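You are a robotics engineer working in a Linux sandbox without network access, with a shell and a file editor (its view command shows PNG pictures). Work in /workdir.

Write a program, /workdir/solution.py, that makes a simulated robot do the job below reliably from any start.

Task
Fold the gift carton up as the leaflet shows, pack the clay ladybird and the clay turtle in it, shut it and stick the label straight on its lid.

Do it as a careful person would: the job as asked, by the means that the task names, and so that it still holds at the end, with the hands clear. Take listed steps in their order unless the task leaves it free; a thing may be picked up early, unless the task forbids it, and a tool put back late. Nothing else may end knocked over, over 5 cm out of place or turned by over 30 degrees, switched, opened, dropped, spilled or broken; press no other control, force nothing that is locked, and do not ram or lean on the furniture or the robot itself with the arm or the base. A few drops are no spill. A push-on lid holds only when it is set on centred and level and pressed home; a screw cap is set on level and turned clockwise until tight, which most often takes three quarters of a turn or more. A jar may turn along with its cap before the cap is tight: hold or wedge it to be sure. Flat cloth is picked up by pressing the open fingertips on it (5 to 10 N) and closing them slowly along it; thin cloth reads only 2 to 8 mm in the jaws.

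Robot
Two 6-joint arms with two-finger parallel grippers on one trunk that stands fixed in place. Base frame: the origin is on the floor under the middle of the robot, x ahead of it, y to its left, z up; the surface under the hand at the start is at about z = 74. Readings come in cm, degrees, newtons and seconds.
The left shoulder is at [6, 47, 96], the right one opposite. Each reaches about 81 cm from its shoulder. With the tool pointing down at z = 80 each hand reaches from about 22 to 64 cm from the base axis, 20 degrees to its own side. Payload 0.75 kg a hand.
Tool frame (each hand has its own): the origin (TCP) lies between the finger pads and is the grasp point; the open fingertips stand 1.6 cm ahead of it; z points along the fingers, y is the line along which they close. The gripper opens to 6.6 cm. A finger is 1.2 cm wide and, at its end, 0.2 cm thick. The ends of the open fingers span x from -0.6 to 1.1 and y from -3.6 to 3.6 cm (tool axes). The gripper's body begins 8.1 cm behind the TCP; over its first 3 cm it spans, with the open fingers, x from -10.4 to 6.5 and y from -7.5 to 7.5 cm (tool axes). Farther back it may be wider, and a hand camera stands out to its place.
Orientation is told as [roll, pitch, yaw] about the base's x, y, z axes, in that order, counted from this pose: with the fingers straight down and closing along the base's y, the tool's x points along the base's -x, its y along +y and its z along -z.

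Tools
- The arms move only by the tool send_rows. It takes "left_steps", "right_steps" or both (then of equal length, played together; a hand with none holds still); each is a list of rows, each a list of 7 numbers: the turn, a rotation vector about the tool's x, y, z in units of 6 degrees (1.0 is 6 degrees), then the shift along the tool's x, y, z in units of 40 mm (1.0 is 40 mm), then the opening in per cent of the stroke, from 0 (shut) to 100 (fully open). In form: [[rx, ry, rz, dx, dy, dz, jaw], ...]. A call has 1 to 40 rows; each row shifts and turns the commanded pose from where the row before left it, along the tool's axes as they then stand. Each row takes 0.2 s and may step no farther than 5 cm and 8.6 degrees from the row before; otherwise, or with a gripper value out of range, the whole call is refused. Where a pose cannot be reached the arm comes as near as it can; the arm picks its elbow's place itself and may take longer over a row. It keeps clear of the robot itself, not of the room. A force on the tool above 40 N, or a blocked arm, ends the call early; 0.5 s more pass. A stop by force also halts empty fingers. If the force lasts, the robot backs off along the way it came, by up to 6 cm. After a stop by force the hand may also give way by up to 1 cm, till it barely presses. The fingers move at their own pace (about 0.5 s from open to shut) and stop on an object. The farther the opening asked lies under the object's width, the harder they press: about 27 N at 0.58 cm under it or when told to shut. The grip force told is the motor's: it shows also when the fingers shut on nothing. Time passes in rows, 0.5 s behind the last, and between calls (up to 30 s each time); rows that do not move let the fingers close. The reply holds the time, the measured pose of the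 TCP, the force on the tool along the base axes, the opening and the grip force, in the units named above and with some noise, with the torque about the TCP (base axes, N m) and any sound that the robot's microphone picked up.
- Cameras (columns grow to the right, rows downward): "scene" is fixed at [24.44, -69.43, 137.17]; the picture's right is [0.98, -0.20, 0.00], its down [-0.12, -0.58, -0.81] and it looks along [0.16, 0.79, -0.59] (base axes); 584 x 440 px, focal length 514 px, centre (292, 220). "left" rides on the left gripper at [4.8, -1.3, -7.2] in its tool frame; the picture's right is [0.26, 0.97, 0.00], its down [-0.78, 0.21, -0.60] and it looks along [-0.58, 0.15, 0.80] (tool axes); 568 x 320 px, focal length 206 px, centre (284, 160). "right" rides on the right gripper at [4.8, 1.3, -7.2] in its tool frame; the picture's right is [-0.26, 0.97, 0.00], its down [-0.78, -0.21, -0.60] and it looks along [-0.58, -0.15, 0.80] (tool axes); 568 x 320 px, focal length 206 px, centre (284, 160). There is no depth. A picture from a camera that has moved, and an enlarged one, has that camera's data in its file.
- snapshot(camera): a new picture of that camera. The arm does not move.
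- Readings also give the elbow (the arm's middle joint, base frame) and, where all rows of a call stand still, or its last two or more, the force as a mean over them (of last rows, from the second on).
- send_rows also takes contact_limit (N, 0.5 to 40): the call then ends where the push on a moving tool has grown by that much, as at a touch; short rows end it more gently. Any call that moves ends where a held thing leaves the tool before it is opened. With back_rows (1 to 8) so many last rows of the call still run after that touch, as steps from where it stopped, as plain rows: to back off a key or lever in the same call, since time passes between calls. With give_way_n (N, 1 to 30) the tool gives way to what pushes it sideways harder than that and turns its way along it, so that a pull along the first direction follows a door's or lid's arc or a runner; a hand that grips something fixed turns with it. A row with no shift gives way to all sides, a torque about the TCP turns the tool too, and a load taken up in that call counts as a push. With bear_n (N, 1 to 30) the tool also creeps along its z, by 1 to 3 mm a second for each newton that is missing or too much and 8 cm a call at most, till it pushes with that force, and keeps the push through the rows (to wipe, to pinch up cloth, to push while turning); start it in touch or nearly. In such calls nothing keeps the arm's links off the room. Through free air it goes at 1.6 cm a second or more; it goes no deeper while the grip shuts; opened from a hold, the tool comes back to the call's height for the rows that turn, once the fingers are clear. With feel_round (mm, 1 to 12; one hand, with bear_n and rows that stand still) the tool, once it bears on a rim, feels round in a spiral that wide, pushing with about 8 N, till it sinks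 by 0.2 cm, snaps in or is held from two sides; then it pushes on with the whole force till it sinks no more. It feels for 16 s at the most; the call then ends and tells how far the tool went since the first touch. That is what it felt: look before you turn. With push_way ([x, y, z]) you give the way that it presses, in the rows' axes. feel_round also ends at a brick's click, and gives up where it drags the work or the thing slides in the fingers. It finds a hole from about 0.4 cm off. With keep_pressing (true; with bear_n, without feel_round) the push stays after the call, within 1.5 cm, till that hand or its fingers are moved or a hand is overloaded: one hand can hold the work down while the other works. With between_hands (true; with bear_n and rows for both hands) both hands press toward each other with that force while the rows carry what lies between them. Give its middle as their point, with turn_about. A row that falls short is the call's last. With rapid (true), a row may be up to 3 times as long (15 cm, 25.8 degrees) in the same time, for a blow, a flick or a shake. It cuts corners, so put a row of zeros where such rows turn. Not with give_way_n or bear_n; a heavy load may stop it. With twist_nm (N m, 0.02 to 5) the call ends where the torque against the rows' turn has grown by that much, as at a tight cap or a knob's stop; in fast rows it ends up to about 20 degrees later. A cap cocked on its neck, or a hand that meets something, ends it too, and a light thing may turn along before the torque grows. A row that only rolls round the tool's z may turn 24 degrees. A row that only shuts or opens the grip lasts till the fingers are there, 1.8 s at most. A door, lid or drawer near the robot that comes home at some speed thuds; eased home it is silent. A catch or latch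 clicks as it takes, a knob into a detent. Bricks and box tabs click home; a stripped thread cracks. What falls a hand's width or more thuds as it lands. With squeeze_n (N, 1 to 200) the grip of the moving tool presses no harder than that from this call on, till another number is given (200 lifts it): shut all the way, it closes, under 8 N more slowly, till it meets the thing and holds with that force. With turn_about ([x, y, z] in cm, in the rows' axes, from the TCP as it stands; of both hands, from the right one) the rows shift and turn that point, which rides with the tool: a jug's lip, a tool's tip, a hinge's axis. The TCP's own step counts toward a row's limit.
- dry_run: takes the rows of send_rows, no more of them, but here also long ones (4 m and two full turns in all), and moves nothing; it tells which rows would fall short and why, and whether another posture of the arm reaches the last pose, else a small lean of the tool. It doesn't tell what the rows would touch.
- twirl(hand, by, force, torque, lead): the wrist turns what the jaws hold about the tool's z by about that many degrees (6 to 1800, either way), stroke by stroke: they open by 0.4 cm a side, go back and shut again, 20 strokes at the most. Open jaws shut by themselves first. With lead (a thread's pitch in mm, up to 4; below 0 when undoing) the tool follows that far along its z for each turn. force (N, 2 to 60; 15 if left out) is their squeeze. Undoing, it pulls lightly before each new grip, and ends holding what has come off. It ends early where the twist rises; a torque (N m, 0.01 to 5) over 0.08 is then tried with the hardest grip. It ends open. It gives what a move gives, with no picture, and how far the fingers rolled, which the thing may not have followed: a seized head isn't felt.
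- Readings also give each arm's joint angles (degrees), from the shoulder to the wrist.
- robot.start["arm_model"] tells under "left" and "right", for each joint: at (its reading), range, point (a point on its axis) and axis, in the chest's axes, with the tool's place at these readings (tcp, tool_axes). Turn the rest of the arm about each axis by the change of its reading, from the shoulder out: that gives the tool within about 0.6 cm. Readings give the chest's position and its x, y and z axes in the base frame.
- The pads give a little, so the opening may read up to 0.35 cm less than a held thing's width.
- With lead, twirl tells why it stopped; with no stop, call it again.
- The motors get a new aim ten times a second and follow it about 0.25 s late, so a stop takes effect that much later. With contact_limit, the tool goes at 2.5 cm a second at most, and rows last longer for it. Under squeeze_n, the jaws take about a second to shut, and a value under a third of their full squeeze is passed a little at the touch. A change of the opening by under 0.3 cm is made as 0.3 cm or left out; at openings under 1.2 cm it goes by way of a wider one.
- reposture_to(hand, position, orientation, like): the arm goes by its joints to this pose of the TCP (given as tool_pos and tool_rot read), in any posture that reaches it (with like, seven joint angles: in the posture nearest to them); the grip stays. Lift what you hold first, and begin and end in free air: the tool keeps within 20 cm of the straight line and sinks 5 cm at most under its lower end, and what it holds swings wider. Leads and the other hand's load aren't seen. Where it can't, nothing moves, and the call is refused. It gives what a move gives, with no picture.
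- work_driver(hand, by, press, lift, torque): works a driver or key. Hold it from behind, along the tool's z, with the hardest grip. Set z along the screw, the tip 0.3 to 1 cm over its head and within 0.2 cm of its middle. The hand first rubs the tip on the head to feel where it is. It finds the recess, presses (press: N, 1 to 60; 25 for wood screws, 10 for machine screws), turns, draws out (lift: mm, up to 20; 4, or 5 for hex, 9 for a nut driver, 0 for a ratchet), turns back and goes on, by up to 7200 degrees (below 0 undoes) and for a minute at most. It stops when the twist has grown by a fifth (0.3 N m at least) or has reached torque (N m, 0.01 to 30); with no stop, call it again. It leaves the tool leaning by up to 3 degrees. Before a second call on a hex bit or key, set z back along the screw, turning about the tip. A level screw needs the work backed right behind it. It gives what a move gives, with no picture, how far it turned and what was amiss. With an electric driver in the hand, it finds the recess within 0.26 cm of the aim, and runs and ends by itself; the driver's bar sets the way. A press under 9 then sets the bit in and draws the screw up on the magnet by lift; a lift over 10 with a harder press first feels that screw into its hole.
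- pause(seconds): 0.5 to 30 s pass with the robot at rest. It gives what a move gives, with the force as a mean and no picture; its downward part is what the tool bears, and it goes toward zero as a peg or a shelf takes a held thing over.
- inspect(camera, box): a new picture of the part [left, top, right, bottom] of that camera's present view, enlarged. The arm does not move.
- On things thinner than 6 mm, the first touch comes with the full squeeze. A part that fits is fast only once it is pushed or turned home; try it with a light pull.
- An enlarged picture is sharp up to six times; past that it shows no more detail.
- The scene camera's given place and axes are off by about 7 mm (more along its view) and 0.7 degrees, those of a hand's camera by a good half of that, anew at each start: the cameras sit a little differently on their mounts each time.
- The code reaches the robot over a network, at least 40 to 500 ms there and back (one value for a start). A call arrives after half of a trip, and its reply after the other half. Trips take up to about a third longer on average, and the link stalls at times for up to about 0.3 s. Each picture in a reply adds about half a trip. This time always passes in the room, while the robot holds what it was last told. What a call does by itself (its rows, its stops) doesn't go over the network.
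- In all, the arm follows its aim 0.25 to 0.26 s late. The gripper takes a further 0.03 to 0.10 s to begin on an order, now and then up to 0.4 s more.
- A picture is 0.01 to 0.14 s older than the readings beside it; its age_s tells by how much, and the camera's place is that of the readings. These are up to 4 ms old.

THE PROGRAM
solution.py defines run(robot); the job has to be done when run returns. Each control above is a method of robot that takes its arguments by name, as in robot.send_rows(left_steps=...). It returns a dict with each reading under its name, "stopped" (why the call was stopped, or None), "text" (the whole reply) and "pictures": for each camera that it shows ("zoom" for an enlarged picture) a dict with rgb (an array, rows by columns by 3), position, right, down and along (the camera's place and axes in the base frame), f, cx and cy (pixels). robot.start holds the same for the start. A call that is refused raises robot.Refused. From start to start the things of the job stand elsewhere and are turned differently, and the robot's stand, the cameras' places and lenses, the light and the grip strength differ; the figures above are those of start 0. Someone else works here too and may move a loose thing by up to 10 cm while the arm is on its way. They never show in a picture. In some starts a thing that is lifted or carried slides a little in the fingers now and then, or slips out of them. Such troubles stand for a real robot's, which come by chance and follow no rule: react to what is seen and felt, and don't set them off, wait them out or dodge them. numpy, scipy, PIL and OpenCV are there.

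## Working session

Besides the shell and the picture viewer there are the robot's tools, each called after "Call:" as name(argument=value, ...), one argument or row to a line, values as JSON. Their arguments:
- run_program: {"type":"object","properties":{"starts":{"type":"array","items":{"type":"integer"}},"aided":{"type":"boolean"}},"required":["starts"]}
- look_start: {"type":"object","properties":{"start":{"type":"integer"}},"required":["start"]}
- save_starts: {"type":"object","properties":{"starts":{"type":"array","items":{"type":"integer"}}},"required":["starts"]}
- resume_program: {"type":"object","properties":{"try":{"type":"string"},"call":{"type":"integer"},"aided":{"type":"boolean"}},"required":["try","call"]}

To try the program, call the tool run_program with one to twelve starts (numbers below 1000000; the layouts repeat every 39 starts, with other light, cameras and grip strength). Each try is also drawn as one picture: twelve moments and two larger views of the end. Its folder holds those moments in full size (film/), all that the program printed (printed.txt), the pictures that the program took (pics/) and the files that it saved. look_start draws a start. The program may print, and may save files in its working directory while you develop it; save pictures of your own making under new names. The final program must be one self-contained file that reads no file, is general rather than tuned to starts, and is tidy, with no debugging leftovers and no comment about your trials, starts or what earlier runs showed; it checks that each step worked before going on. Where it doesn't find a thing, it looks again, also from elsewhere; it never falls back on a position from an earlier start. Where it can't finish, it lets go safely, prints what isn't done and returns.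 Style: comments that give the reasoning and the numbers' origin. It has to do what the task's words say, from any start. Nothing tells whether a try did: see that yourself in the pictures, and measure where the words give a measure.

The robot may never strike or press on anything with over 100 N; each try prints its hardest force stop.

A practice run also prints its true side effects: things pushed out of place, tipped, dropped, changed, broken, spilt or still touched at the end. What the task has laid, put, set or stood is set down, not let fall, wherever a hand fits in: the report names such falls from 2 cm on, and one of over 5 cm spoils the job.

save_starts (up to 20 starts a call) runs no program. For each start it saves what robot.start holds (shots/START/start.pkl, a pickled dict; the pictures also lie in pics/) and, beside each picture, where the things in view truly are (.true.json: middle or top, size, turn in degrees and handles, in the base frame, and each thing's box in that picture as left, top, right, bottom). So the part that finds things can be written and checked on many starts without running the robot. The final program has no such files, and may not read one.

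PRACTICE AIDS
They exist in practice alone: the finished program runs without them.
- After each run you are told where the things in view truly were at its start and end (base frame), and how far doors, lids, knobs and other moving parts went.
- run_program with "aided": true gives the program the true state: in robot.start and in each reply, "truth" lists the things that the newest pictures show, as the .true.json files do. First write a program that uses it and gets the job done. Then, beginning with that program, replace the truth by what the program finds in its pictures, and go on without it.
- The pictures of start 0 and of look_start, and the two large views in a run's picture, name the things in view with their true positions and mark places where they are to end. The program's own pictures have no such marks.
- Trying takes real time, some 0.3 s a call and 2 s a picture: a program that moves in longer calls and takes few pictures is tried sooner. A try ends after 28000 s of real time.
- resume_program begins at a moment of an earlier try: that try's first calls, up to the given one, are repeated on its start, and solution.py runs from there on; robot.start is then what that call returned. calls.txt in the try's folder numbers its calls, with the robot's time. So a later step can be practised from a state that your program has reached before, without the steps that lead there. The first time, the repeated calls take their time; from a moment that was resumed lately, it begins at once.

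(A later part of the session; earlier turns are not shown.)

Call:
run_program(
  starts=[90,92,94,96,98,100,102,104,106,108,110,111],
)

```text
start 90: the program ran to its end; ended at 924 s after 378 calls; force stops 0; side effects: none; picture: runs/075_start90/film.png
truly, at the start (base frame, cm): gift carton middle [28.4, 8.7, 74.7], turned -90.0 degrees; clay ladybird middle [38.4, 26.8, 75.5], turned -87.0 degrees; gift carton inside top [28.8, 8.7, 74.9], turned -90.0 degrees; clay turtle middle [47.8, 38.8, 75.5], turned 72.0 degrees; label middle [39.1, -23.2, 82.1], turned -90.0 degrees; gift carton right outer wall middle [28.5, -2.6, 74.7], turned to 0.0 degrees (shut 90.0, open 0.0); gift carton right wall top middle [28.5, -5.9, 74.7], turned to -0.0 degrees (shut 90.0, open 0.0); gift carton right inner wall middle [28.5, -9.1, 74.7], turned to -0.0 degrees (shut 90.0, open 0.0); gift carton right back ear middle [36.2, -1.4, 74.7], turned to 0.0 degrees (shut 90.0, open 0.0); gift carton right front ear middle [20.8, -1.4, 74.7], turned to -0.0 degrees (shut 90.0, open 0.0); gift carton back wall middle [36.3, 8.8, 74.7], turned to -0.0 degrees (shut 90.0, open 0.0); gift carton front wall middle [20.6, 8.7, 74.7], turned to 0.0 degrees (shut 90.0, open 0.0); blue craft board middle [35.9, 8.7, 74.3], turned -90.0 degrees; gift carton right lid wing middle [44.0, -0.6, 74.7], turned to 0.0 degrees (shut 90.0, open 0.0); gift carton lid middle [44.0, 8.8, 74.7], turned to -0.0 degrees (shut 90.0, open 0.0); label feeder middle [43.6, -23.2, 78.3], turned -90.0 degrees
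truly, at the end (base frame, cm): gift carton inside top [39.4, 10.9, 74.9], turned -80.0 degrees; label middle [39.4, 8.6, 80.6], turned -80.0 degrees; gift carton lid middle [39.0, 10.8, 80.4], turned to 91.5 degrees (shut 90.0, open 0.0); gift carton left wall top middle [37.6, 18.7, 80.6], turned to 93.9 degrees (shut 90.0, open 0.0); gift carton right wall top middle [40.4, 2.9, 80.6], turned to 93.5 degrees (shut 90.0, open 0.0); gift carton back wall middle [43.8, 11.7, 77.7], turned to 91.3 degrees (shut 90.0, open 0.0); gift carton right lid wing middle [40.4, 4.1, 78.3], turned to 99.9 degrees (shut 90.0, open 0.0); gift carton front wall middle [34.2, 9.9, 77.7], turned to 89.2 degrees (shut 90.0, open 0.0); gift carton left inner wall middle [37.7, 18.3, 77.7], turned to 85.4 degrees (shut 90.0, open 0.0); gift carton right inner wall middle [40.4, 3.3, 77.7], turned to 85.7 degrees (shut 90.0, open 0.0); gift carton left outer wall middle [37.5, 19.1, 77.7], turned to 89.6 degrees (shut 90.0, open 0.0); gift carton right outer wall middle [40.5, 2.6, 77.7], turned to 89.6 degrees (shut 90.0, open 0.0); blue craft board middle [35.9, 8.8, 74.3], turned -90.0 degrees; label feeder middle [43.6, -23.2, 78.3], turned -90.0 degrees; leaflet middle [70.4, 6.1, 87.3], turned -90.0 degrees
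truly, parts that move: gift carton right outer wall turns from 90 (shut) to 0 (open) degrees: 0 at the start, -4.9 to 90.4 on the way, 89.6 at the end; gift carton right wall top turns from 90 (shut) to 0 (open) degrees: -0 at the start, -0 to 95.3 on the way, 93.5 at the end; gift carton right inner wall turns from 90 (shut) to 0 (open) degrees: -0 at the start, -0 to 110.3 on the way, 85.7 at the end; gift carton right back ear turns from 90 (shut) to 0 (open) degrees: 0 at the start, -2 to 172 on the way, 89.8 at the end; gift carton right front ear turns from 90 (shut) to 0 (open) degrees: -0 at the start, -1.2 to 172 on the way, 90 at the end; gift carton back wall turns from 90 (shut) to 0 (open) degrees: -0 at the start, -0 to 136.5 on the way, 91.3 at the end; gift carton front wall turns from 90 (shut) to 0 (open) degrees: 0 at the start, 0 to 139.6 on the way, 89.2 at the end; gift carton right lid wing turns from 90 (shut) to 0 (open) degrees: 0 at the start, -1.4 to 172 on the way, 99.9 at the end
Done.

start 92: the program ran to its end; ended at 979 s after 377 calls; force stops 0; side effects: none; picture: runs/075_start92/film.png
truly, at the start (base frame, cm): gift carton middle [34.0, 3.0, 74.7], turned -90.0 degrees; clay ladybird middle [34.9, 42.2, 75.5], turned -45.0 degrees; gift carton inside top [34.4, 3.0, 74.9], turned -90.0 degrees; clay turtle middle [45.7, 24.5, 75.5], turned 156.0 degrees; label middle [44.5, -29.0, 82.1], turned -90.0 degrees; gift carton left inner wall middle [34.0, 20.8, 74.7], turned to -0.0 degrees (shut 90.0, open 0.0); gift carton left wall top middle [34.0, 17.6, 74.7], turned to -0.0 degrees (shut 90.0, open 0.0); gift carton left back ear middle [41.7, 13.1, 74.7], turned to 0.0 degrees (shut 90.0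, open 0.0); gift carton left outer wall middle [34.0, 14.3, 74.7], turned to 0.0 degrees (shut 90.0, open 0.0); gift carton left lid wing middle [49.5, 12.3, 74.7], turned to 0.0 degrees (shut 90.0, open 0.0); gift carton right front ear middle [26.3, -7.1, 74.7], turned to -0.0 degrees (shut 90.0, open 0.0); gift carton right outer wall middle [34.0, -8.3, 74.7], turned to 0.0 degrees (shut 90.0, open 0.0); gift carton right wall top middle [34.0, -11.6, 74.7], turned to -0.0 degrees (shut 90.0, open 0.0); gift carton left front ear middle [26.3, 13.1, 74.7], turned to -0.0 degrees (shut 90.0, open 0.0); gift carton right inner wall middle [34.0, -14.8, 74.7], turned to -0.0 degrees (shut 90.0, open 0.0); gift carton front wall middle [26.2, 3.0, 74.7], turned to 0.0 degrees (shut 90.0, open 0.0)
truly, at the end (base frame, cm): label middle [38.5, 4.0, 80.6], turned -80.0 degrees; gift carton lid middle [38.2, 5.8, 80.4], turned to 91.5 degrees (shut 90.0, open 0.0); gift carton right wall top middle [39.5, -2.1, 80.6], turned to 94.0 degrees (shut 90.0, open 0.0); gift carton left wall top middle [36.8, 13.7, 80.6], turned to 94.1 degrees (shut 90.0, open 0.0); gift carton back wall middle [42.9, 6.6, 77.7], turned to 91.3 degrees (shut 90.0, open 0.0); gift carton right lid wing middle [39.5, -0.9, 78.3], turned to 101.2 degrees (shut 90.0, open 0.0); gift carton tuck flap middle [33.6, 5.0, 77.6], turned to 88.1 degrees (shut 90.0, open 0.0); gift carton front wall middle [33.3, 5.0, 77.7], turned to 89.1 degrees (shut 90.0, open 0.0); gift carton right inner wall middle [39.5, -1.7, 77.7], turned to 85.3 degrees (shut 90.0, open 0.0); gift carton left inner wall middle [36.9, 13.3, 77.7], turned to 85.2 degrees (shut 90.0, open 0.0); gift carton right outer wall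 middle [39.6, -2.4, 77.7], turned to 89.6 degrees (shut 90.0, open 0.0); gift carton left outer wall middle [36.8, 14.0, 77.7], turned to 89.6 degrees (shut 90.0, open 0.0); blue craft board middle [41.4, 3.0, 74.3], turned -90.0 degrees; label feeder middle [49.1, -29.0, 78.3], turned -90.0 degrees; leaflet middle [74.8, 1.6, 87.3], turned -91.0 degrees
truly, parts that move: gift carton left inner wall turns from 90 (shut) to 0 (open) degrees: -0 at the start, -0 to 109.7 on the way, 85.2 at the end; gift carton left wall top turns from 90 (shut) to 0 (open) degrees: -0 at the start, -0 to 98.8 on the way, 94.1 at the end; gift carton left back ear turns from 90 (shut) to 0 (open) degrees: 0 at the start, -1.3 to 172 on the way, 89.5 at the end; gift carton left outer wall turns from 90 (shut) to 0 (open) degrees: 0 at the start, -1.4 to 90.6 on the way, 89.6 at the end; gift carton left lid wing turns from 90 (shut) to 0 (open) degrees: 0 at the start, -3.9 to 172 on the way, 100.4 at the end; gift carton right front ear turns from 90 (shut) to 0 (open) degrees: -0 at the start, -1.3 to 172 on the way, 90 at the end; gift carton right outer wall turns from 90 (shut) to 0 (open) degrees: 0 at the start, -5 to 90.7 on the way, 89.6 at the end; gift carton right wall top turns from 90 (shut) to 0 (open) degrees: -0 at the start, -0 to 95.6 on the way, 94 at the end
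Done.

start 94: the program ran to its end; ended at 923 s after 351 calls; force stops 0; side effects: none; picture: runs/075_start94/film.png
truly, at the start (base frame, cm): gift carton middle [33.7, 10.8, 74.7], turned -90.0 degrees; clay ladybird middle [44.2, 37.4, 75.5], turned 9.0 degrees; gift carton inside top [34.1, 10.8, 74.9], turned -90.0 degrees; clay turtle middle [31.7, 45.9, 75.5], turned -103.0 degrees; label middle [44.3, -21.2, 82.1], turned -90.0 degrees; gift carton right outer wall middle [33.7, -0.5, 74.7], turned to 0.0 degrees (shut 90.0, open 0.0); gift carton right wall top middle [33.8, -3.8, 74.7], turned to -0.0 degrees (shut 90.0, open 0.0); gift carton right inner wall middle [33.8, -7.0, 74.7], turned to -0.0 degrees (shut 90.0, open 0.0); gift carton right back ear middle [41.4, 0.6, 74.7], turned to 0.0 degrees (shut 90.0, open 0.0); gift carton right front ear middle [26.0, 0.6, 74.7], turned to -0.0 degrees (shut 90.0, open 0.0); gift carton back wall middle [41.6, 10.8, 74.7], turned to -0.0 degrees (shut 90.0, open 0.0); blue craft board middle [41.2, 10.8, 74.3], turned -90.0 degrees; gift carton right lid wing middle [49.3, 1.4, 74.7], turned to 0.0 degrees (shut 90.0, open 0.0); gift carton front wall middle [25.9, 10.7, 74.7], turned to 0.0 degrees (shut 90.0, open 0.0); gift carton lid middle [49.3, 10.8, 74.7], turned to -0.0 degrees (shut 90.0, open 0.0); label feeder middle [48.9, -21.2, 78.3], turned -90.0 degrees
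truly, at the end (base frame, cm): gift carton inside top [39.3, 12.7, 74.9], turned -78.0 degrees; label middle [39.3, 10.9, 80.6], turned -79.0 degrees; gift carton lid middle [38.9, 12.7, 80.4], turned to 91.5 degrees (shut 90.0, open 0.0); gift carton right wall top middle [40.6, 4.8, 80.6], turned to 94.2 degrees (shut 90.0, open 0.0); gift carton left wall top middle [37.2, 20.5, 80.6], turned to 94.0 degrees (shut 90.0, open 0.0); gift carton back wall middle [43.6, 13.7, 77.7], turned to 91.3 degrees (shut 90.0, open 0.0); gift carton right lid wing middle [40.5, 6.0, 78.3], turned to 100.2 degrees (shut 90.0, open 0.0); gift carton tuck flap middle [34.4, 11.7, 77.6], turned to 88.1 degrees (shut 90.0, open 0.0); gift carton front wall middle [34.1, 11.6, 77.7], turned to 89.2 degrees (shut 90.0, open 0.0); gift carton right inner wall middle [40.5, 5.2, 77.7], turned to 85.1 degrees (shut 90.0, open 0.0); gift carton left inner wall middle [37.3, 20.1, 77.7], turned to 85.3 degrees (shut 90.0, open 0.0); gift carton right outer wall middle [40.7, 4.5, 77.7], turned to 89.6 degrees (shut 90.0, open 0.0); gift carton left outer wall middle [37.1, 20.8, 77.7], turned to 89.6 degrees (shut 90.0, open 0.0); blue craft board middle [41.1, 10.8, 74.3], turned -90.0 degrees; label feeder middle [48.8, -21.2, 78.3], turned -90.0 degrees; leaflet middle [75.7, 9.0, 87.3], turned -92.0 degrees
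truly, parts that move: gift carton right outer wall turns from 90 (shut) to 0 (open) degrees: 0 at the start, -4.8 to 90 on the way, 89.6 at the end; gift carton right wall top turns from 90 (shut) to 0 (open) degrees: -0 at the start, -0 to 95.6 on the way, 94.2 at the end; gift carton right inner wall turns from 90 (shut) to 0 (open) degrees: -0 at the start, -0 to 110.2 on the way, 85.1 at the end; gift carton right back ear turns from 90 (shut) to 0 (open) degrees: 0 at the start, -1.6 to 172 on the way, 89.4 at the end; gift carton right front ear turns from 90 (shut) to 0 (open) degrees: -0 at the start, -1.3 to 172 on the way, 89.4 at the end; gift carton back wall turns from 90 (shut) to 0 (open) degrees: -0 at the start, -0 to 136.4 on the way, 91.3 at the end; gift carton right lid wing turns from 90 (shut) to 0 (open) degrees: 0 at the start, -1.2 to 172 on the way, 100.2 at the end; gift carton front wall turns from 90 (shut) to 0 (open) degrees: 0 at the start, 0 to 140.8 on the way, 89.2 at the end
Done.

start 96: the program ran to its end; ended at 895 s after 358 calls; force stops 1, the hardest at 40 N; side effects: none; picture: runs/075_start96/film.png
truly, at the start (base frame, cm): gift carton middle [38.9, -0.4, 74.7], turned -90.0 degrees; clay ladybird middle [48.5, 20.2, 75.5], turned 30.0 degrees; gift carton inside top [39.3, -0.4, 74.9], turned -90.0 degrees; clay turtle middle [52.1, 38.0, 75.5], turned 23.0 degrees; label middle [49.6, -32.4, 82.1], turned -90.0 degrees; gift carton right front ear middle [31.3, -10.6, 74.7], turned to -0.0 degrees (shut 90.0, open 0.0); gift carton right outer wall middle [39.0, -11.7, 74.7], turned to 0.0 degrees (shut 90.0, open 0.0); gift carton right wall top middle [39.0, -15.0, 74.7], turned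 to -0.0 degrees (shut 90.0, open 0.0); gift carton right inner wall middle [39.0, -18.2, 74.7], turned to -0.0 degrees (shut 90.0, open 0.0); gift carton front wall middle [31.1, -0.4, 74.7], turned to 0.0 degrees (shut 90.0, open 0.0); gift carton right back ear middle [46.7, -10.5, 74.7], turned to 0.0 degrees (shut 90.0, open 0.0); gift carton back wall middle [46.8, -0.4, 74.7], turned to -0.0 degrees (shut 90.0, open 0.0); gift carton left inner wall middle [38.9, 17.4, 74.7], turned to -0.0 degrees (shut 90.0, open 0.0); blue craft board middle [46.4, -0.4, 74.3], turned -90.0 degrees; gift carton left wall top middle [38.9, 14.2, 74.7], turned to -0.0 degrees (shut 90.0, open 0.0); gift carton left outer wall middle [38.9, 10.9, 74.7], turned to 0.0 degrees (shut 90.0, open 0.0)
truly, at the end (base frame, cm): gift carton inside top [39.9, 5.9, 74.9], turned -79.0 degrees; label middle [39.8, 3.8, 80.6], turned -79.0 degrees; gift carton lid middle [39.6, 5.8, 80.4], turned to 91.5 degrees (shut 90.0, open 0.0); gift carton left wall top middle [38.0, 13.7, 80.6], turned to 93.7 degrees (shut 90.0, open 0.0); gift carton right wall top middle [41.1, -2.1, 80.6], turned to 93.6 degrees (shut 90.0, open 0.0); gift carton back wall middle [44.3, 6.7, 77.7], turned to 91.3 degrees (shut 90.0, open 0.0); gift carton right lid wing middle [41.0, -0.8, 78.3], turned to 101.7 degrees (shut 90.0, open 0.0); gift carton tuck flap middle [35.0, 4.9, 77.6], turned to 88.1 degrees (shut 90.0, open 0.0); gift carton front wall middle [34.7, 4.9, 77.7], turned to 89.2 degrees (shut 90.0, open 0.0); gift carton left inner wall middle [38.1, 13.3, 77.7], turned to 85.6 degrees (shut 90.0, open 0.0); gift carton right inner wall middle [41.0, -1.7, 77.7], turned to 85.7 degrees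 (shut 90.0, open 0.0); gift carton left outer wall middle [37.9, 14.0, 77.7], turned to 89.5 degrees (shut 90.0, open 0.0); gift carton right outer wall middle [41.1, -2.4, 77.7], turned to 89.6 degrees (shut 90.0, open 0.0); blue craft board middle [46.3, -0.4, 74.3], turned -90.0 degrees; label feeder middle [54.1, -32.4, 78.3], turned -90.0 degrees; leaflet middle [82.5, 1.0, 87.3], turned -89.0 degrees
truly, parts that move: gift carton right front ear turns from 90 (shut) to 0 (open) degrees: -0 at the start, -1.3 to 172 on the way, 89.7 at the end; gift carton right outer wall turns from 90 (shut) to 0 (open) degrees: 0 at the start, -5 to 90.4 on the way, 89.6 at the end; gift carton right wall top turns from 90 (shut) to 0 (open) degrees: -0 at the start, -0 to 95.3 on the way, 93.6 at the end; gift carton right inner wall turns from 90 (shut) to 0 (open) degrees: -0 at the start, -0 to 110 on the way, 85.7 at the end; gift carton front wall turns from 90 (shut) to 0 (open) degrees: 0 at the start, 0 to 140.5 on the way, 89.2 at the end; gift carton right back ear turns from 90 (shut) to 0 (open) degrees: 0 at the start, -3.7 to 172 on the way, 90 at the end; gift carton back wall turns from 90 (shut) to 0 (open) degrees: -0 at the start, -0 to 137.6 on the way, 91.3 at the end; gift carton left inner wall turns from 90 (shut) to 0 (open) degrees: -0 at the start, -0 to 108.9 on the way, 85.6 at the end
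Done.

start 98: the program ran to its end; ended at 711 s after 257 calls; force stops 0; side effects: none; picture: runs/075_start98/film.png
truly, at the start (base frame, cm): gift carton middle [34.0, 13.0, 74.7], turned -90.0 degrees; clay ladybird middle [51.7, 43.1, 75.5], turned 138.0 degrees; gift carton inside top [34.4, 13.0, 74.9], turned -90.0 degrees; clay turtle middle [37.5, 51.5, 75.5], turned 102.0 degrees; label middle [44.5, -19.0, 82.1], turned -90.0 degrees; gift carton right front ear middle [26.3, 2.9, 74.7], turned to -0.0 degrees (shut 90.0, open 0.0); gift carton right outer wall middle [34.0, 1.7, 74.7], turned to 0.0 degrees (shut 90.0, open 0.0); gift carton right wall top middle [34.0, -1.6, 74.7], turned to -0.0 degrees (shut 90.0, open 0.0); gift carton right inner wall middle [34.0, -4.8, 74.7], turned to -0.0 degrees (shut 90.0, open 0.0); gift carton front wall middle [26.2, 13.0, 74.7], turned to 0.0 degrees (shut 90.0, open 0.0); gift carton right back ear middle [41.7, 2.9, 74.7], turned to 0.0 degrees (shut 90.0, open 0.0); gift carton back wall middle [41.9, 13.0, 74.7], turned to -0.0 degrees (shut 90.0, open 0.0); blue craft board middle [41.5, 13.0, 74.3], turned -90.0 degrees; gift carton left inner wall middle [34.0, 30.8, 74.7], turned to -0.0 degrees (shut 90.0, open 0.0); gift carton right lid wing middle [49.5, 3.7, 74.7], turned to 0.0 degrees (shut 90.0, open 0.0); gift carton left front ear middle [26.3, 23.1, 74.7], turned to -0.0 degrees (shut 90.0, open 0.0)
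truly, at the end (base frame, cm): gift carton middle [38.1, 14.4, 74.7], turned -79.0 degrees; clay ladybird middle [51.7, 43.0, 75.5], turned 138.0 degrees; gift carton inside top [38.5, 14.5, 74.9], turned -79.0 degrees; clay turtle middle [37.4, 51.4, 75.5], turned 102.0 degrees; label middle [44.5, -19.1, 82.1], turned -90.0 degrees; gift carton left lid wing middle [43.1, 24.9, 85.2], turned to 1.3 degrees (shut 90.0, open 0.0); gift carton tuck flap middle [46.4, 16.1, 92.4], turned to -0.1 degrees (shut 90.0, open 0.0); gift carton right lid wing middle [46.8, 6.6, 85.2], turned to -1.4 degrees (shut 90.0, open 0.0); gift carton right inner wall middle [40.0, 5.1, 80.9], turned to 70.8 degrees (shut 90.0, open 0.0); gift carton right wall top middle [40.5, 2.5, 79.6], turned to 39.2 degrees (shut 90.0, open 0.0); gift carton lid middle [44.9, 15.8, 85.2], turned to -0.7 degrees (shut 90.0, open 0.0); gift carton left back ear middle [39.8, 23.0, 77.9], turned to 87.4 degrees (shut 90.0, open 0.0); gift carton right front ear middle [36.6, 5.7, 77.8], turned to 84.3 degrees (shut 90.0, open 0.0); gift carton right outer wall middle [40.1, 4.3, 77.0], turned to 49.2 degrees (shut 90.0, open 0.0); gift carton left inner wall middle [34.7, 31.9, 74.9], turned to 0.1 degrees (shut 90.0, open 0.0); gift carton left front ear middle [33.5, 21.2, 77.8], turned to 101.0 degrees (shut 90.0, open 0.0)
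truly, parts that move: gift carton right front ear turns from 90 (shut) to 0 (open) degrees: -0 at the start, -1.2 to 172 on the way, 84.3 at the end; gift carton right outer wall turns from 90 (shut) to 0 (open) degrees: 0 at the start, -4.8 to 90.4 on the way, 49.2 at the end; gift carton right wall top turns from 90 (shut) to 0 (open) degrees: -0 at the start, -0 to 69.2 on the way, 39.2 at the end; gift carton right inner wall turns from 90 (shut) to 0 (open) degrees: -0 at the start, -0 to 118.7 on the way, 70.8 at the end; gift carton front wall turns from 90 (shut) to 0 (open) degrees: 0 at the start, 0 to 139.8 on the way, 81.3 at the end; gift carton right back ear turns from 90 (shut) to 0 (open) degrees: 0 at the start, -1.4 to 172 on the way, 89.7 at the end; gift carton back wall turns from 90 (shut) to 0 (open) degrees: -0 at the start, -0 to 136.3 on the way, 79.2 at the end; gift carton left inner wall turns from 90 (shut) to 0 (open) degrees: -0 at the start, -0 to 0.1 on the way, 0.1 at the end
Stopped: the right side's tab did not click home. Not done: fold the right side wall, fold the left side wall, pack the ladybird, pack the turtle, bend the tuck flap and the left wing, bend the right wing, shut the lid, stick the label on, see that the label is straight.

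start 100: the program ran to its end; ended at 892 s after 364 calls; force stops 0; side effects: none; picture: runs/075_start100/film.png
truly, at the start (base frame, cm): gift carton middle [29.0, 13.0, 74.7], turned -90.0 degrees; clay ladybird middle [42.7, 40.5, 75.5], turned -118.0 degrees; gift carton inside top [29.4, 13.0, 74.9], turned -90.0 degrees; clay turtle middle [41.5, 49.6, 75.5], turned 44.0 degrees; label middle [39.5, -19.0, 82.1], turned -90.0 degrees; gift carton right outer wall middle [29.0, 1.7, 74.7], turned to 0.0 degrees (shut 90.0, open 0.0); gift carton right wall top middle [29.0, -1.6, 74.7], turned to -0.0 degrees (shut 90.0, open 0.0); gift carton right front ear middle [21.3, 2.9, 74.7], turned to -0.0 degrees (shut 90.0, open 0.0); gift carton right back ear middle [36.7, 2.9, 74.7], turned to 0.0 degrees (shut 90.0, open 0.0); gift carton right inner wall middle [29.0, -4.8, 74.7], turned to -0.0 degrees (shut 90.0, open 0.0); gift carton front wall middle [21.2, 13.0, 74.7], turned to 0.0 degrees (shut 90.0, open 0.0); gift carton back wall middle [36.9, 13.0, 74.7], turned to -0.0 degrees (shut 90.0, open 0.0); blue craft board middle [36.5, 13.0, 74.3], turned -90.0 degrees; gift carton right lid wing middle [44.5, 3.7, 74.7], turned to 0.0 degrees (shut 90.0, open 0.0); gift carton lid middle [44.5, 13.0, 74.7], turned to -0.0 degrees (shut 90.0, open 0.0); gift carton left inner wall middle [29.0, 30.8, 74.7], turned to -0.0 degrees (shut 90.0, open 0.0)
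truly, at the end (base frame, cm): gift carton inside top [38.8, 13.8, 74.9], turned -79.0 degrees; label middle [38.8, 11.5, 80.6], turned -79.0 degrees; gift carton lid middle [38.4, 13.7, 80.4], turned to 91.5 degrees (shut 90.0, open 0.0); gift carton left wall top middle [36.9, 21.6, 80.6], turned to 94.0 degrees (shut 90.0, open 0.0); gift carton right wall top middle [39.9, 5.8, 80.6], turned to 94.1 degrees (shut 90.0, open 0.0); gift carton back wall middle [43.1, 14.6, 77.7], turned to 91.3 degrees (shut 90.0, open 0.0); gift carton right lid wing middle [39.8, 7.0, 78.3], turned to 100.1 degrees (shut 90.0, open 0.0); gift carton front wall middle [33.5, 12.8, 77.7], turned to 89.2 degrees (shut 90.0, open 0.0); gift carton left inner wall middle [36.9, 21.2, 77.7], turned to 85.2 degrees (shut 90.0, open 0.0); gift carton right inner wall middle [39.8, 6.2, 77.7], turned to 85.2 degrees (shut 90.0, open 0.0); gift carton left outer wall middle [36.8, 21.9, 77.7], turned to 89.6 degrees (shut 90.0, open 0.0); gift carton right outer wall middle [40.0, 5.5, 77.7], turned to 89.6 degrees (shut 90.0, open 0.0); blue craft board middle [36.5, 13.0, 74.3], turned -90.0 degrees; label feeder middle [44.1, -19.0, 78.3], turned -90.0 degrees; leaflet middle [70.4, 17.2, 87.3], turned -92.0 degrees
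truly, parts that move: gift carton right outer wall turns from 90 (shut) to 0 (open) degrees: 0 at the start, -5.3 to 90 on the way, 89.6 at the end; gift carton right wall top turns from 90 (shut) to 0 (open) degrees: -0 at the start, -0 to 95.7 on the way, 94.1 at the end; gift carton right front ear turns from 90 (shut) to 0 (open) degrees: -0 at the start, -1.3 to 172 on the way, 89.7 at the end; gift carton right back ear turns from 90 (shut) to 0 (open) degrees: 0 at the start, -2.3 to 172 on the way, 89.7 at the end; gift carton right inner wall turns from 90 (shut) to 0 (open) degrees: -0 at the start, -0 to 110.1 on the way, 85.2 at the end; gift carton front wall turns from 90 (shut) to 0 (open) degrees: 0 at the start, 0 to 140.3 on the way, 89.2 at the end; gift carton back wall turns from 90 (shut) to 0 (open) degrees: -0 at the start, -0 to 136.7 on the way, 91.3 at the end; gift carton right lid wing turns from 90 (shut) to 0 (open) degrees: 0 at the start, -1.7 to 172 on the way, 100.1 at the end
Done.

start 102: the program ran to its end; ended at 894 s after 355 calls; force stops 0; side effects: none; picture: runs/075_start102/film.png
truly, at the start (base frame, cm): gift carton middle [29.0, 6.3, 74.7], turned -90.0 degrees; clay ladybird middle [32.4, 46.0, 75.5], turned 153.0 degrees; gift carton inside top [29.4, 6.2, 74.9], turned -90.0 degrees; clay turtle middle [41.7, 39.8, 75.5], turned 177.0 degrees; label middle [39.4, -25.8, 82.1], turned -90.0 degrees; gift carton right back ear middle [36.7, -3.9, 74.7], turned to 0.0 degrees (shut 90.0, open 0.0); gift carton right outer wall middle [29.0, -5.0, 74.7], turned to 0.0 degrees (shut 90.0, open 0.0); gift carton back wall middle [36.9, 6.2, 74.7], turned to -0.0 degrees (shut 90.0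, open 0.0); gift carton right wall top middle [29.0, -8.3, 74.7], turned to -0.0 degrees (shut 90.0, open 0.0); gift carton right lid wing middle [44.5, -3.2, 74.7], turned to 0.0 degrees (shut 90.0, open 0.0); blue craft board middle [36.5, 6.2, 74.3], turned -90.0 degrees; gift carton right inner wall middle [29.0, -11.5, 74.7], turned to -0.0 degrees (shut 90.0, open 0.0); gift carton lid middle [44.6, 6.2, 74.7], turned to -0.0 degrees (shut 90.0, open 0.0); gift carton right front ear middle [21.3, -3.8, 74.7], turned to -0.0 degrees (shut 90.0, open 0.0); gift carton front wall middle [21.2, 6.3, 74.7], turned to 0.0 degrees (shut 90.0, open 0.0); gift carton tuck flap middle [51.9, 6.1, 74.7], turned to -0.0 degrees (shut 90.0, open 0.0)
truly, at the end (base frame, cm): gift carton inside top [38.3, 8.6, 74.9], turned -79.0 degrees; label middle [38.3, 6.6, 80.6], turned -80.0 degrees; gift carton lid middle [37.9, 8.5, 80.4], turned to 91.5 degrees (shut 90.0, open 0.0); gift carton right wall top middle [39.5, 0.7, 80.6], turned to 94.1 degrees (shut 90.0, open 0.0); gift carton left wall top middle [36.3, 16.4, 80.6], turned to 93.9 degrees (shut 90.0, open 0.0); gift carton back wall middle [42.6, 9.5, 77.7], turned to 91.3 degrees (shut 90.0, open 0.0); gift carton right lid wing middle [39.4, 1.9, 78.3], turned to 100.1 degrees (shut 90.0, open 0.0); gift carton tuck flap middle [33.3, 7.6, 77.6], turned to 88.1 degrees (shut 90.0, open 0.0); gift carton front wall middle [33.0, 7.6, 77.7], turned to 89.2 degrees (shut 90.0, open 0.0); gift carton right inner wall middle [39.4, 1.0, 77.7], turned to 85.2 degrees (shut 90.0, open 0.0); gift carton left inner wall middle [36.4, 16.0, 77.7], turned to 85.4 degrees (shut 90.0, open 0.0); gift carton right outer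 wall middle [39.5, 0.3, 77.7], turned to 89.6 degrees (shut 90.0, open 0.0); gift carton left outer wall middle [36.2, 16.7, 77.7], turned to 89.6 degrees (shut 90.0, open 0.0); blue craft board middle [36.5, 6.2, 74.3], turned -90.0 degrees; label feeder middle [44.0, -25.8, 78.3], turned -90.0 degrees; leaflet middle [72.3, 9.5, 87.3], turned -89.0 degrees
truly, parts that move: gift carton right back ear turns from 90 (shut) to 0 (open) degrees: 0 at the start, -1.8 to 172 on the way, 90 at the end; gift carton right outer wall turns from 90 (shut) to 0 (open) degrees: 0 at the start, -5.4 to 90.9 on the way, 89.6 at the end; gift carton back wall turns from 90 (shut) to 0 (open) degrees: -0 at the start, -0 to 136.5 on the way, 91.3 at the end; gift carton right wall top turns from 90 (shut) to 0 (open) degrees: -0 at the start, -0 to 95.7 on the way, 94.1 at the end; gift carton right lid wing turns from 90 (shut) to 0 (open) degrees: 0 at the start, -3.8 to 172 on the way, 100.1 at the end; gift carton right inner wall turns from 90 (shut) to 0 (open) degrees: -0 at the start, -0 to 109.4 on the way, 85.2 at the end; gift carton lid turns from 90 (shut) to 0 (open) degrees: -0 at the start, -12.4 to 91.5 on the way, 91.5 at the end; gift carton right front ear turns from 90 (shut) to 0 (open) degrees: -0 at the start, -1.3 to 172 on the way, 90 at the end
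Done.

start 104: the program ran to its end; ended at 916 s after 353 calls; force stops 0; side effects: none; picture: runs/075_start104/film.png
truly, at the start (base frame, cm): gift carton middle [33.6, 4.6, 74.7], turned -91.0 degrees; clay ladybird middle [49.9, 32.0, 75.5], turned -129.0 degrees; gift carton inside top [34.0, 4.6, 74.9], turned -91.0 degrees; clay turtle middle [49.6, 23.3, 75.5], turned -160.0 degrees; label middle [43.7, -27.5, 82.1], turned -91.0 degrees; gift carton right wall top middle [33.4, -10.0, 74.7], turned to -0.0 degrees (shut 90.0, open 0.0); gift carton right inner wall middle [33.3, -13.2, 74.7], turned to -0.0 degrees (shut 90.0, open 0.0); gift carton right outer wall middle [33.4, -6.7, 74.7], turned to 0.0 degrees (shut 90.0, open 0.0); gift carton right front ear middle [25.8, -5.4, 74.7], turned to -0.0 degrees (shut 90.0, open 0.0); gift carton right back ear middle [41.2, -5.6, 74.7], turned to 0.0 degrees (shut 90.0, open 0.0); gift carton left inner wall middle [33.8, 22.4, 74.7], turned to -0.0 degrees (shut 90.0, open 0.0); gift carton left wall top middle [33.8, 19.2, 74.7], turned to -0.0 degrees (shut 90.0, open 0.0); gift carton left back ear middle [41.4, 14.6, 74.7], turned to 0.0 degrees (shut 90.0, open 0.0); gift carton left outer wall middle [33.8, 15.9, 74.7], turned to 0.0 degrees (shut 90.0, open 0.0); gift carton right lid wing middle [49.0, -4.9, 74.7], turned to 0.0 degrees (shut 90.0, open 0.0); label feeder middle [48.2, -27.6, 78.3], turned -91.0 degrees
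truly, at the end (base frame, cm): gift carton inside top [38.6, 6.7, 74.9], turned -80.0 degrees; label middle [38.4, 4.7, 80.6], turned -81.0 degrees; gift carton lid middle [38.2, 6.6, 80.4], turned to 91.5 degrees (shut 90.0, open 0.0); gift carton left wall top middle [36.7, 14.5, 80.6], turned to 94.0 degrees (shut 90.0, open 0.0); gift carton right wall top middle [39.6, -1.3, 80.6], turned to 94.0 degrees (shut 90.0, open 0.0); gift carton back wall middle [42.9, 7.5, 77.7], turned to 91.3 degrees (shut 90.0, open 0.0); gift carton left lid wing middle [37.1, 13.3, 78.3], turned to 100.6 degrees (shut 90.0, open 0.0); gift carton right lid wing middle [39.5, -0.1, 78.3], turned to 100.4 degrees (shut 90.0, open 0.0); gift carton tuck flap middle [33.6, 5.7, 77.6], turned to 88.1 degrees (shut 90.0, open 0.0); gift carton front wall middle [33.3, 5.7, 77.7], turned to 89.1 degrees (shut 90.0, open 0.0); gift carton left inner wall middle [36.8, 14.1, 77.7], turned to 85.2 degrees (shut 90.0, open 0.0); gift carton right inner wall middle [39.6, -0.9, 77.7], turned to 85.3 degrees (shut 90.0, open 0.0); gift carton left outer wall middle [36.7, 14.8, 77.7], turned to 89.6 degrees (shut 90.0, open 0.0); gift carton right outer wall middle [39.7, -1.6, 77.7], turned to 89.6 degrees (shut 90.0, open 0.0); blue craft board middle [41.0, 4.6, 74.3], turned -91.0 degrees; label feeder middle [48.2, -27.6, 78.3], turned -91.0 degrees
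truly, parts that move: gift carton right wall top turns from 90 (shut) to 0 (open) degrees: -0 at the start, -0 to 95.7 on the way, 94 at the end; gift carton right inner wall turns from 90 (shut) to 0 (open) degrees: -0 at the start, -0 to 109.8 on the way, 85.3 at the end; gift carton right outer wall turns from 90 (shut) to 0 (open) degrees: 0 at the start, -5.3 to 91.5 on the way, 89.6 at the end; gift carton right front ear turns from 90 (shut) to 0 (open) degrees: -0 at the start, -1.3 to 172 on the way, 89.4 at the end; gift carton right back ear turns from 90 (shut) to 0 (open) degrees: 0 at the start, -1.7 to 172 on the way, 89.4 at the end; gift carton left inner wall turns from 90 (shut) to 0 (open) degrees: -0 at the start, -0.3 to 108.3 on the way, 85.2 at the end; gift carton left wall top turns from 90 (shut) to 0 (open) degrees: -0 at the start, -0.6 to 98.8 on the way, 94 at the end; gift carton left back ear turns from 90 (shut) to 0 (open) degrees: 0 at the start, -1.5 to 172 on the way, 89.4 at the end
Done.

start 106: the program ran to its end; ended at 915 s after 362 calls; force stops 0; side effects: none; picture: runs/075_start106/film.png
truly, at the start (base frame, cm): gift carton middle [33.4, 4.4, 74.7], turned -90.0 degrees; clay ladybird middle [33.1, 32.7, 75.5], turned 56.0 degrees; gift carton inside top [33.8, 4.4, 74.9], turned -90.0 degrees; clay turtle middle [53.1, 39.1, 75.5], turned 125.0 degrees; label middle [44.0, -27.6, 82.1], turned -90.0 degrees; gift carton right outer wall middle [33.4, -6.9, 74.7], turned to 0.0 degrees (shut 90.0, open 0.0); gift carton right back ear middle [41.1, -5.7, 74.7], turned to 0.0 degrees (shut 90.0, open 0.0); gift carton right wall top middle [33.4, -10.2, 74.7], turned to -0.0 degrees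 (shut 90.0, open 0.0); gift carton right front ear middle [25.7, -5.7, 74.7], turned to -0.0 degrees (shut 90.0, open 0.0); gift carton back wall middle [41.3, 4.4, 74.7], turned to -0.0 degrees (shut 90.0, open 0.0); gift carton right inner wall middle [33.4, -13.4, 74.7], turned to -0.0 degrees (shut 90.0, open 0.0); blue craft board middle [40.9, 4.4, 74.3], turned -90.0 degrees; gift carton front wall middle [25.6, 4.4, 74.7], turned to 0.0 degrees (shut 90.0, open 0.0); gift carton right lid wing middle [49.0, -4.9, 74.7], turned to 0.0 degrees (shut 90.0, open 0.0); gift carton lid middle [49.0, 4.4, 74.7], turned to -0.0 degrees (shut 90.0, open 0.0); gift carton left back ear middle [41.1, 14.5, 74.7], turned to 0.0 degrees (shut 90.0, open 0.0)
truly, at the end (base frame, cm): gift carton inside top [38.6, 6.2, 74.9], turned -80.0 degrees; label middle [38.5, 4.0, 80.6], turned -79.0 degrees; gift carton lid middle [38.2, 6.1, 80.4], turned to 91.5 degrees (shut 90.0, open 0.0); gift carton left wall top middle [36.8, 14.0, 80.6], turned to 93.9 degrees (shut 90.0, open 0.0); gift carton right wall top middle [39.6, -1.8, 80.6], turned to 94.0 degrees (shut 90.0, open 0.0); gift carton back wall middle [42.9, 7.0, 77.7], turned to 91.3 degrees (shut 90.0, open 0.0); gift carton right lid wing middle [39.5, -0.6, 78.3], turned to 100.2 degrees (shut 90.0, open 0.0); gift carton front wall middle [33.3, 5.3, 77.7], turned to 89.2 degrees (shut 90.0, open 0.0); gift carton left inner wall middle [36.9, 13.7, 77.7], turned to 85.4 degrees (shut 90.0, open 0.0); gift carton right inner wall middle [39.5, -1.4, 77.7], turned to 85.3 degrees (shut 90.0, open 0.0); gift carton left outer wall middle [36.7, 14.4, 77.7], turned to 89.6 degrees (shut 90.0, open 0.0); gift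 carton right outer wall middle [39.6, -2.1, 77.7], turned to 89.6 degrees (shut 90.0, open 0.0); blue craft board middle [40.8, 4.5, 74.3], turned -90.0 degrees; label feeder middle [48.5, -27.6, 78.3], turned -90.0 degrees; leaflet middle [74.5, -2.2, 87.3], turned -89.0 degrees
truly, parts that move: gift carton right outer wall turns from 90 (shut) to 0 (open) degrees: 0 at the start, -5 to 90.8 on the way, 89.6 at the end; gift carton right back ear turns from 90 (shut) to 0 (open) degrees: 0 at the start, -3.7 to 172 on the way, 90 at the end; gift carton right wall top turns from 90 (shut) to 0 (open) degrees: -0 at the start, -0 to 95.7 on the way, 94 at the end; gift carton right front ear turns from 90 (shut) to 0 (open) degrees: -0 at the start, -1.3 to 172 on the way, 89.9 at the end; gift carton back wall turns from 90 (shut) to 0 (open) degrees: -0 at the start, -0 to 137.4 on the way, 91.3 at the end; gift carton right inner wall turns from 90 (shut) to 0 (open) degrees: -0 at the start, -0 to 110 on the way, 85.3 at the end; gift carton front wall turns from 90 (shut) to 0 (open) degrees: 0 at the start, 0 to 140.7 on the way, 89.2 at the end; gift carton right lid wing turns from 90 (shut) to 0 (open) degrees: 0 at the start, -3.2 to 172 on the way, 100.2 at the end
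Done.

start 108: the program ran to its end; ended at 959 s after 370 calls; force stops 0; side effects: none; picture: runs/075_start108/film.png
truly, at the start (base frame, cm): gift carton middle [29.0, -2.0, 74.7], turned -90.0 degrees; clay ladybird middle [48.5, 28.5, 75.5], turned 53.0 degrees; gift carton inside top [29.4, -2.0, 74.9], turned -90.0 degrees; clay turtle middle [49.9, 18.3, 75.5], turned 88.0 degrees; label middle [39.5, -34.0, 82.1], turned -90.0 degrees; gift carton left wall top middle [29.0, 12.6, 74.7], turned to -0.0 degrees (shut 90.0, open 0.0); gift carton right wall top middle [29.0, -16.6, 74.7], turned to -0.0 degrees (shut 90.0, open 0.0); gift carton left inner wall middle [29.0, 15.8, 74.7], turned to -0.0 degrees (shut 90.0, open 0.0); gift carton right outer wall middle [29.0, -13.3, 74.7], turned to 0.0 degrees (shut 90.0, open 0.0); gift carton right inner wall middle [29.0, -19.8, 74.7], turned to -0.0 degrees (shut 90.0, open 0.0); gift carton left outer wall middle [29.0, 9.3, 74.7], turned to 0.0 degrees (shut 90.0, open 0.0); gift carton left back ear middle [36.7, 8.1, 74.7], turned to 0.0 degrees (shut 90.0, open 0.0); gift carton right back ear middle [36.7, -12.1, 74.7], turned to 0.0 degrees (shut 90.0, open 0.0); gift carton right front ear middle [21.3, -12.1, 74.7], turned to -0.0 degrees (shut 90.0, open 0.0); gift carton left front ear middle [21.3, 8.1, 74.7], turned to -0.0 degrees (shut 90.0, open 0.0); gift carton left lid wing middle [44.5, 7.3, 74.7], turned to 0.0 degrees (shut 90.0, open 0.0)
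truly, at the end (base frame, cm): gift carton inside top [39.0, 5.1, 74.9], turned -80.0 degrees; label middle [38.9, 2.9, 80.6], turned -81.0 degrees; gift carton lid middle [38.6, 5.0, 80.4], turned to 91.5 degrees (shut 90.0, open 0.0); gift carton right wall top middle [40.0, -2.9, 80.6], turned to 94.0 degrees (shut 90.0, open 0.0); gift carton left wall top middle [37.2, 12.9, 80.6], turned to 94.3 degrees (shut 90.0, open 0.0); gift carton back wall middle [43.3, 5.8, 77.7], turned to 91.3 degrees (shut 90.0, open 0.0); gift carton right lid wing middle [39.9, -1.6, 78.3], turned to 101.3 degrees (shut 90.0, open 0.0); gift carton tuck flap middle [34.0, 4.2, 77.6], turned to 88.1 degrees (shut 90.0, open 0.0); gift carton front wall middle [33.7, 4.1, 77.7], turned to 89.2 degrees (shut 90.0, open 0.0); gift carton right inner wall middle [39.9, -2.5, 77.7], turned to 85.3 degrees (shut 90.0, open 0.0); gift carton left inner wall middle [37.2, 12.5, 77.7], turned to 85.0 degrees (shut 90.0, open 0.0); gift carton right outer wall middle [40.0, -3.2, 77.7], turned to 89.6 degrees (shut 90.0, open 0.0); gift carton left outer wall middle [37.1, 13.2, 77.7], turned to 89.6 degrees (shut 90.0, open 0.0); blue craft board middle [36.4, -2.0, 74.3], turned -90.0 degrees; label feeder middle [44.1, -34.0, 78.3], turned -90.0 degrees; leaflet middle [72.3, -5.1, 87.3], turned -91.0 degrees
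truly, parts that move: gift carton left wall top turns from 90 (shut) to 0 (open) degrees: -0 at the start, -0 to 98.7 on the way, 94.3 at the end; gift carton right wall top turns from 90 (shut) to 0 (open) degrees: -0 at the start, -0 to 95.3 on the way, 94 at the end; gift carton left inner wall turns from 90 (shut) to 0 (open) degrees: -0 at the start, -0 to 108.6 on the way, 85 at the end; gift carton right outer wall turns from 90 (shut) to 0 (open) degrees: 0 at the start, -4.9 to 91.5 on the way, 89.6 at the end; gift carton right inner wall turns from 90 (shut) to 0 (open) degrees: -0 at the start, -0 to 110 on the way, 85.3 at the end; gift carton left outer wall turns from 90 (shut) to 0 (open) degrees: 0 at the start, -4.7 to 90.5 on the way, 89.6 at the end; gift carton left back ear turns from 90 (shut) to 0 (open) degrees: 0 at the start, -1.3 to 172 on the way, 89.4 at the end; gift carton right back ear turns from 90 (shut) to 0 (open) degrees: 0 at the start, -5.6 to 172 on the way, 89.4 at the end
Done.

start 110: the program ran to its end; ended at 951 s after 385 calls; force stops 0; side effects: none; picture: runs/075_start110/film.png
truly, at the start (base frame, cm): gift carton middle [38.8, -0.9, 74.7], turned -91.0 degrees; clay ladybird middle [42.5, 28.3, 75.5], turned -66.0 degrees; gift carton inside top [39.2, -0.9, 74.9], turned -91.0 degrees; clay turtle middle [57.7, 36.7, 75.5], turned 53.0 degrees; label middle [49.1, -33.0, 82.1], turned -91.0 degrees; gift carton left front ear middle [31.2, 9.3, 74.7], turned to -0.0 degrees (shut 90.0, open 0.0); gift carton left inner wall middle [39.0, 16.9, 74.7], turned to -0.0 degrees (shut 90.0, open 0.0); gift carton left wall top middle [38.9, 13.7, 74.7], turned to -0.0 degrees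 (shut 90.0, open 0.0); gift carton left outer wall middle [38.9, 10.4, 74.7], turned to 0.0 degrees (shut 90.0, open 0.0); gift carton right front ear middle [31.0, -11.0, 74.7], turned to -0.0 degrees (shut 90.0, open 0.0); gift carton front wall middle [31.0, -0.9, 74.7], turned to 0.0 degrees (shut 90.0, open 0.0); gift carton right outer wall middle [38.7, -12.2, 74.7], turned to 0.0 degrees (shut 90.0, open 0.0); gift carton left back ear middle [46.6, 9.1, 74.7], turned to 0.0 degrees (shut 90.0, open 0.0); gift carton right wall top middle [38.7, -15.5, 74.7], turned to -0.0 degrees (shut 90.0, open 0.0); gift carton right inner wall middle [38.6, -18.7, 74.7], turned to -0.0 degrees (shut 90.0, open 0.0); gift carton right back ear middle [46.4, -11.1, 74.7], turned to 0.0 degrees (shut 90.0, open 0.0)
truly, at the end (base frame, cm): gift carton inside top [39.0, 5.6, 74.9], turned -80.0 degrees; label middle [38.9, 3.4, 80.6], turned -80.0 degrees; gift carton lid middle [38.6, 5.6, 80.4], turned to 91.5 degrees (shut 90.0, open 0.0); gift carton right wall top middle [40.0, -2.3, 80.6], turned to 93.6 degrees (shut 90.0, open 0.0); gift carton left wall top middle [37.2, 13.4, 80.6], turned to 94.3 degrees (shut 90.0, open 0.0); gift carton back wall middle [43.3, 6.4, 77.7], turned to 91.3 degrees (shut 90.0, open 0.0); gift carton right lid wing middle [39.9, -1.1, 78.3], turned to 101.0 degrees (shut 90.0, open 0.0); gift carton tuck flap middle [34.0, 4.7, 77.6], turned to 88.1 degrees (shut 90.0, open 0.0); gift carton front wall middle [33.7, 4.7, 77.7], turned to 89.2 degrees (shut 90.0, open 0.0); gift carton right inner wall middle [39.9, -2.0, 77.7], turned to 85.7 degrees (shut 90.0, open 0.0); gift carton left inner wall middle [37.2, 13.1, 77.7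], turned to 85.0 degrees (shut 90.0, open 0.0); gift carton right outer wall middle [40.1, -2.7, 77.7], turned to 89.6 degrees (shut 90.0, open 0.0); blue craft board middle [46.2, -0.9, 74.3], turned -91.0 degrees; label feeder middle [53.6, -33.0, 78.3], turned -91.0 degrees; leaflet middle [81.6, -1.3, 87.3], turned -87.0 degrees
truly, parts that move: gift carton left front ear turns from 90 (shut) to 0 (open) degrees: -0 at the start, -9.1 to 172 on the way, 89.4 at the end; gift carton left inner wall turns from 90 (shut) to 0 (open) degrees: -0 at the start, -0 to 109.2 on the way, 85 at the end; gift carton left wall top turns from 90 (shut) to 0 (open) degrees: -0 at the start, -0.1 to 98.8 on the way, 94.3 at the end; gift carton left outer wall turns from 90 (shut) to 0 (open) degrees: 0 at the start, -2 to 90.5 on the way, 89.6 at the end; gift carton right front ear turns from 90 (shut) to 0 (open) degrees: -0 at the start, -1.2 to 172 on the way, 89.7 at the end; gift carton front wall turns from 90 (shut) to 0 (open) degrees: 0 at the start, 0 to 140.9 on the way, 89.2 at the end; gift carton right outer wall turns from 90 (shut) to 0 (open) degrees: 0 at the start, -5 to 90.4 on the way, 89.6 at the end; gift carton left back ear turns from 90 (shut) to 0 (open) degrees: 0 at the start, -1.4 to 172 on the way, 89.4 at the end
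Done.

start 111: the program ran to its end; ended at 893 s after 362 calls; force stops 1, the hardest at 40 N; side effects: none; picture: runs/075_start111/film.png
truly, at the start (base frame, cm): gift carton middle [33.6, 0.0, 74.7], turned -90.0 degrees; clay ladybird middle [50.2, 32.3, 75.5], turned -21.0 degrees; gift carton inside top [34.0, 0.0, 74.9], turned -90.0 degrees; clay turtle middle [51.0, 16.4, 75.5], turned -72.0 degrees; label middle [44.2, -32.0, 82.1], turned -90.0 degrees; gift carton left inner wall middle [33.6, 17.8, 74.7], turned to -0.0 degrees (shut 90.0, open 0.0); gift carton left wall top middle [33.6, 14.6, 74.7], turned to -0.0 degrees (shut 90.0, open 0.0); gift carton left outer wall middle [33.6, 11.3, 74.7], turned to 0.0 degrees (shut 90.0, open 0.0); gift carton left back ear middle [41.3, 10.1, 74.7], turned to 0.0 degrees (shut 90.0, open 0.0); gift carton left front ear middle [25.9, 10.1, 74.7], turned to -0.0 degrees (shut 90.0, open 0.0); gift carton left lid wing middle [49.1, 9.3, 74.7], turned to 0.0 degrees (shut 90.0, open 0.0); gift carton right front ear middle [25.9, -10.2, 74.7], turned to -0.0 degrees (shut 90.0, open 0.0); gift carton back wall middle [41.5, 0.0, 74.7], turned to -0.0 degrees (shut 90.0, open 0.0); blue craft board middle [41.1, 0.0, 74.3], turned -90.0 degrees; gift carton right outer wall middle [33.6, -11.3, 74.7], turned to 0.0 degrees (shut 90.0, open 0.0); gift carton right wall top middle [33.6, -14.6, 74.7], turned to -0.0 degrees (shut 90.0, open 0.0)
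truly, at the end (base frame, cm): gift carton inside top [38.6, 5.6, 74.9], turned -80.0 degrees; label middle [38.5, 3.5, 80.6], turned -80.0 degrees; gift carton lid middle [38.3, 5.6, 80.4], turned to 91.5 degrees (shut 90.0, open 0.0); gift carton left wall top middle [36.9, 13.5, 80.6], turned to 94.0 degrees (shut 90.0, open 0.0); gift carton right wall top middle [39.6, -2.3, 80.6], turned to 93.5 degrees (shut 90.0, open 0.0); gift carton back wall middle [43.0, 6.4, 77.7], turned to 91.3 degrees (shut 90.0, open 0.0); gift carton left lid wing middle [37.2, 12.3, 78.3], turned to 100.2 degrees (shut 90.0, open 0.0); gift carton right lid wing middle [39.5, -1.1, 78.3], turned to 100.8 degrees (shut 90.0, open 0.0); gift carton tuck flap middle [33.7, 4.8, 77.6], turned to 88.1 degrees (shut 90.0, open 0.0); gift carton front wall middle [33.4, 4.7, 77.7], turned to 89.1 degrees (shut 90.0, open 0.0); gift carton left inner wall middle [36.9, 13.1, 77.7], turned to 85.3 degrees (shut 90.0, open 0.0); gift carton right inner wall middle [39.5, -2.0, 77.7], turned to 85.8 degrees (shut 90.0, open 0.0); gift carton left outer wall middle [36.8, 13.8, 77.7], turned to 89.6 degrees (shut 90.0, open 0.0); gift carton right outer wall middle [39.7, -2.7, 77.7], turned to 89.6 degrees (shut 90.0, open 0.0); blue craft board middle [41.0, 0.0, 74.3], turned -90.0 degrees; label feeder middle [48.7, -32.0, 78.3], turned -90.0 degrees
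truly, parts that move: gift carton left inner wall turns from 90 (shut) to 0 (open) degrees: -0 at the start, -0 to 108.9 on the way, 85.3 at the end; gift carton left wall top turns from 90 (shut) to 0 (open) degrees: -0 at the start, -0.1 to 98.6 on the way, 94 at the end; gift carton left outer wall turns from 90 (shut) to 0 (open) degrees: 0 at the start, -1.6 to 90.4 on the way, 89.6 at the end; gift carton left back ear turns from 90 (shut) to 0 (open) degrees: 0 at the start, -1.3 to 172 on the way, 89.4 at the end; gift carton left front ear turns from 90 (shut) to 0 (open) degrees: -0 at the start, -6.8 to 172 on the way, 89.4 at the end; gift carton left lid wing turns from 90 (shut) to 0 (open) degrees: 0 at the start, -3.6 to 172 on the way, 100.2 at the end; gift carton right front ear turns from 90 (shut) to 0 (open) degrees: -0 at the start, -1.3 to 172 on the way, 89.6 at the end; gift carton back wall turns from 90 (shut) to 0 (open) degrees: -0 at the start, -0 to 137.3 on the way, 91.3 at the end
Done.
```

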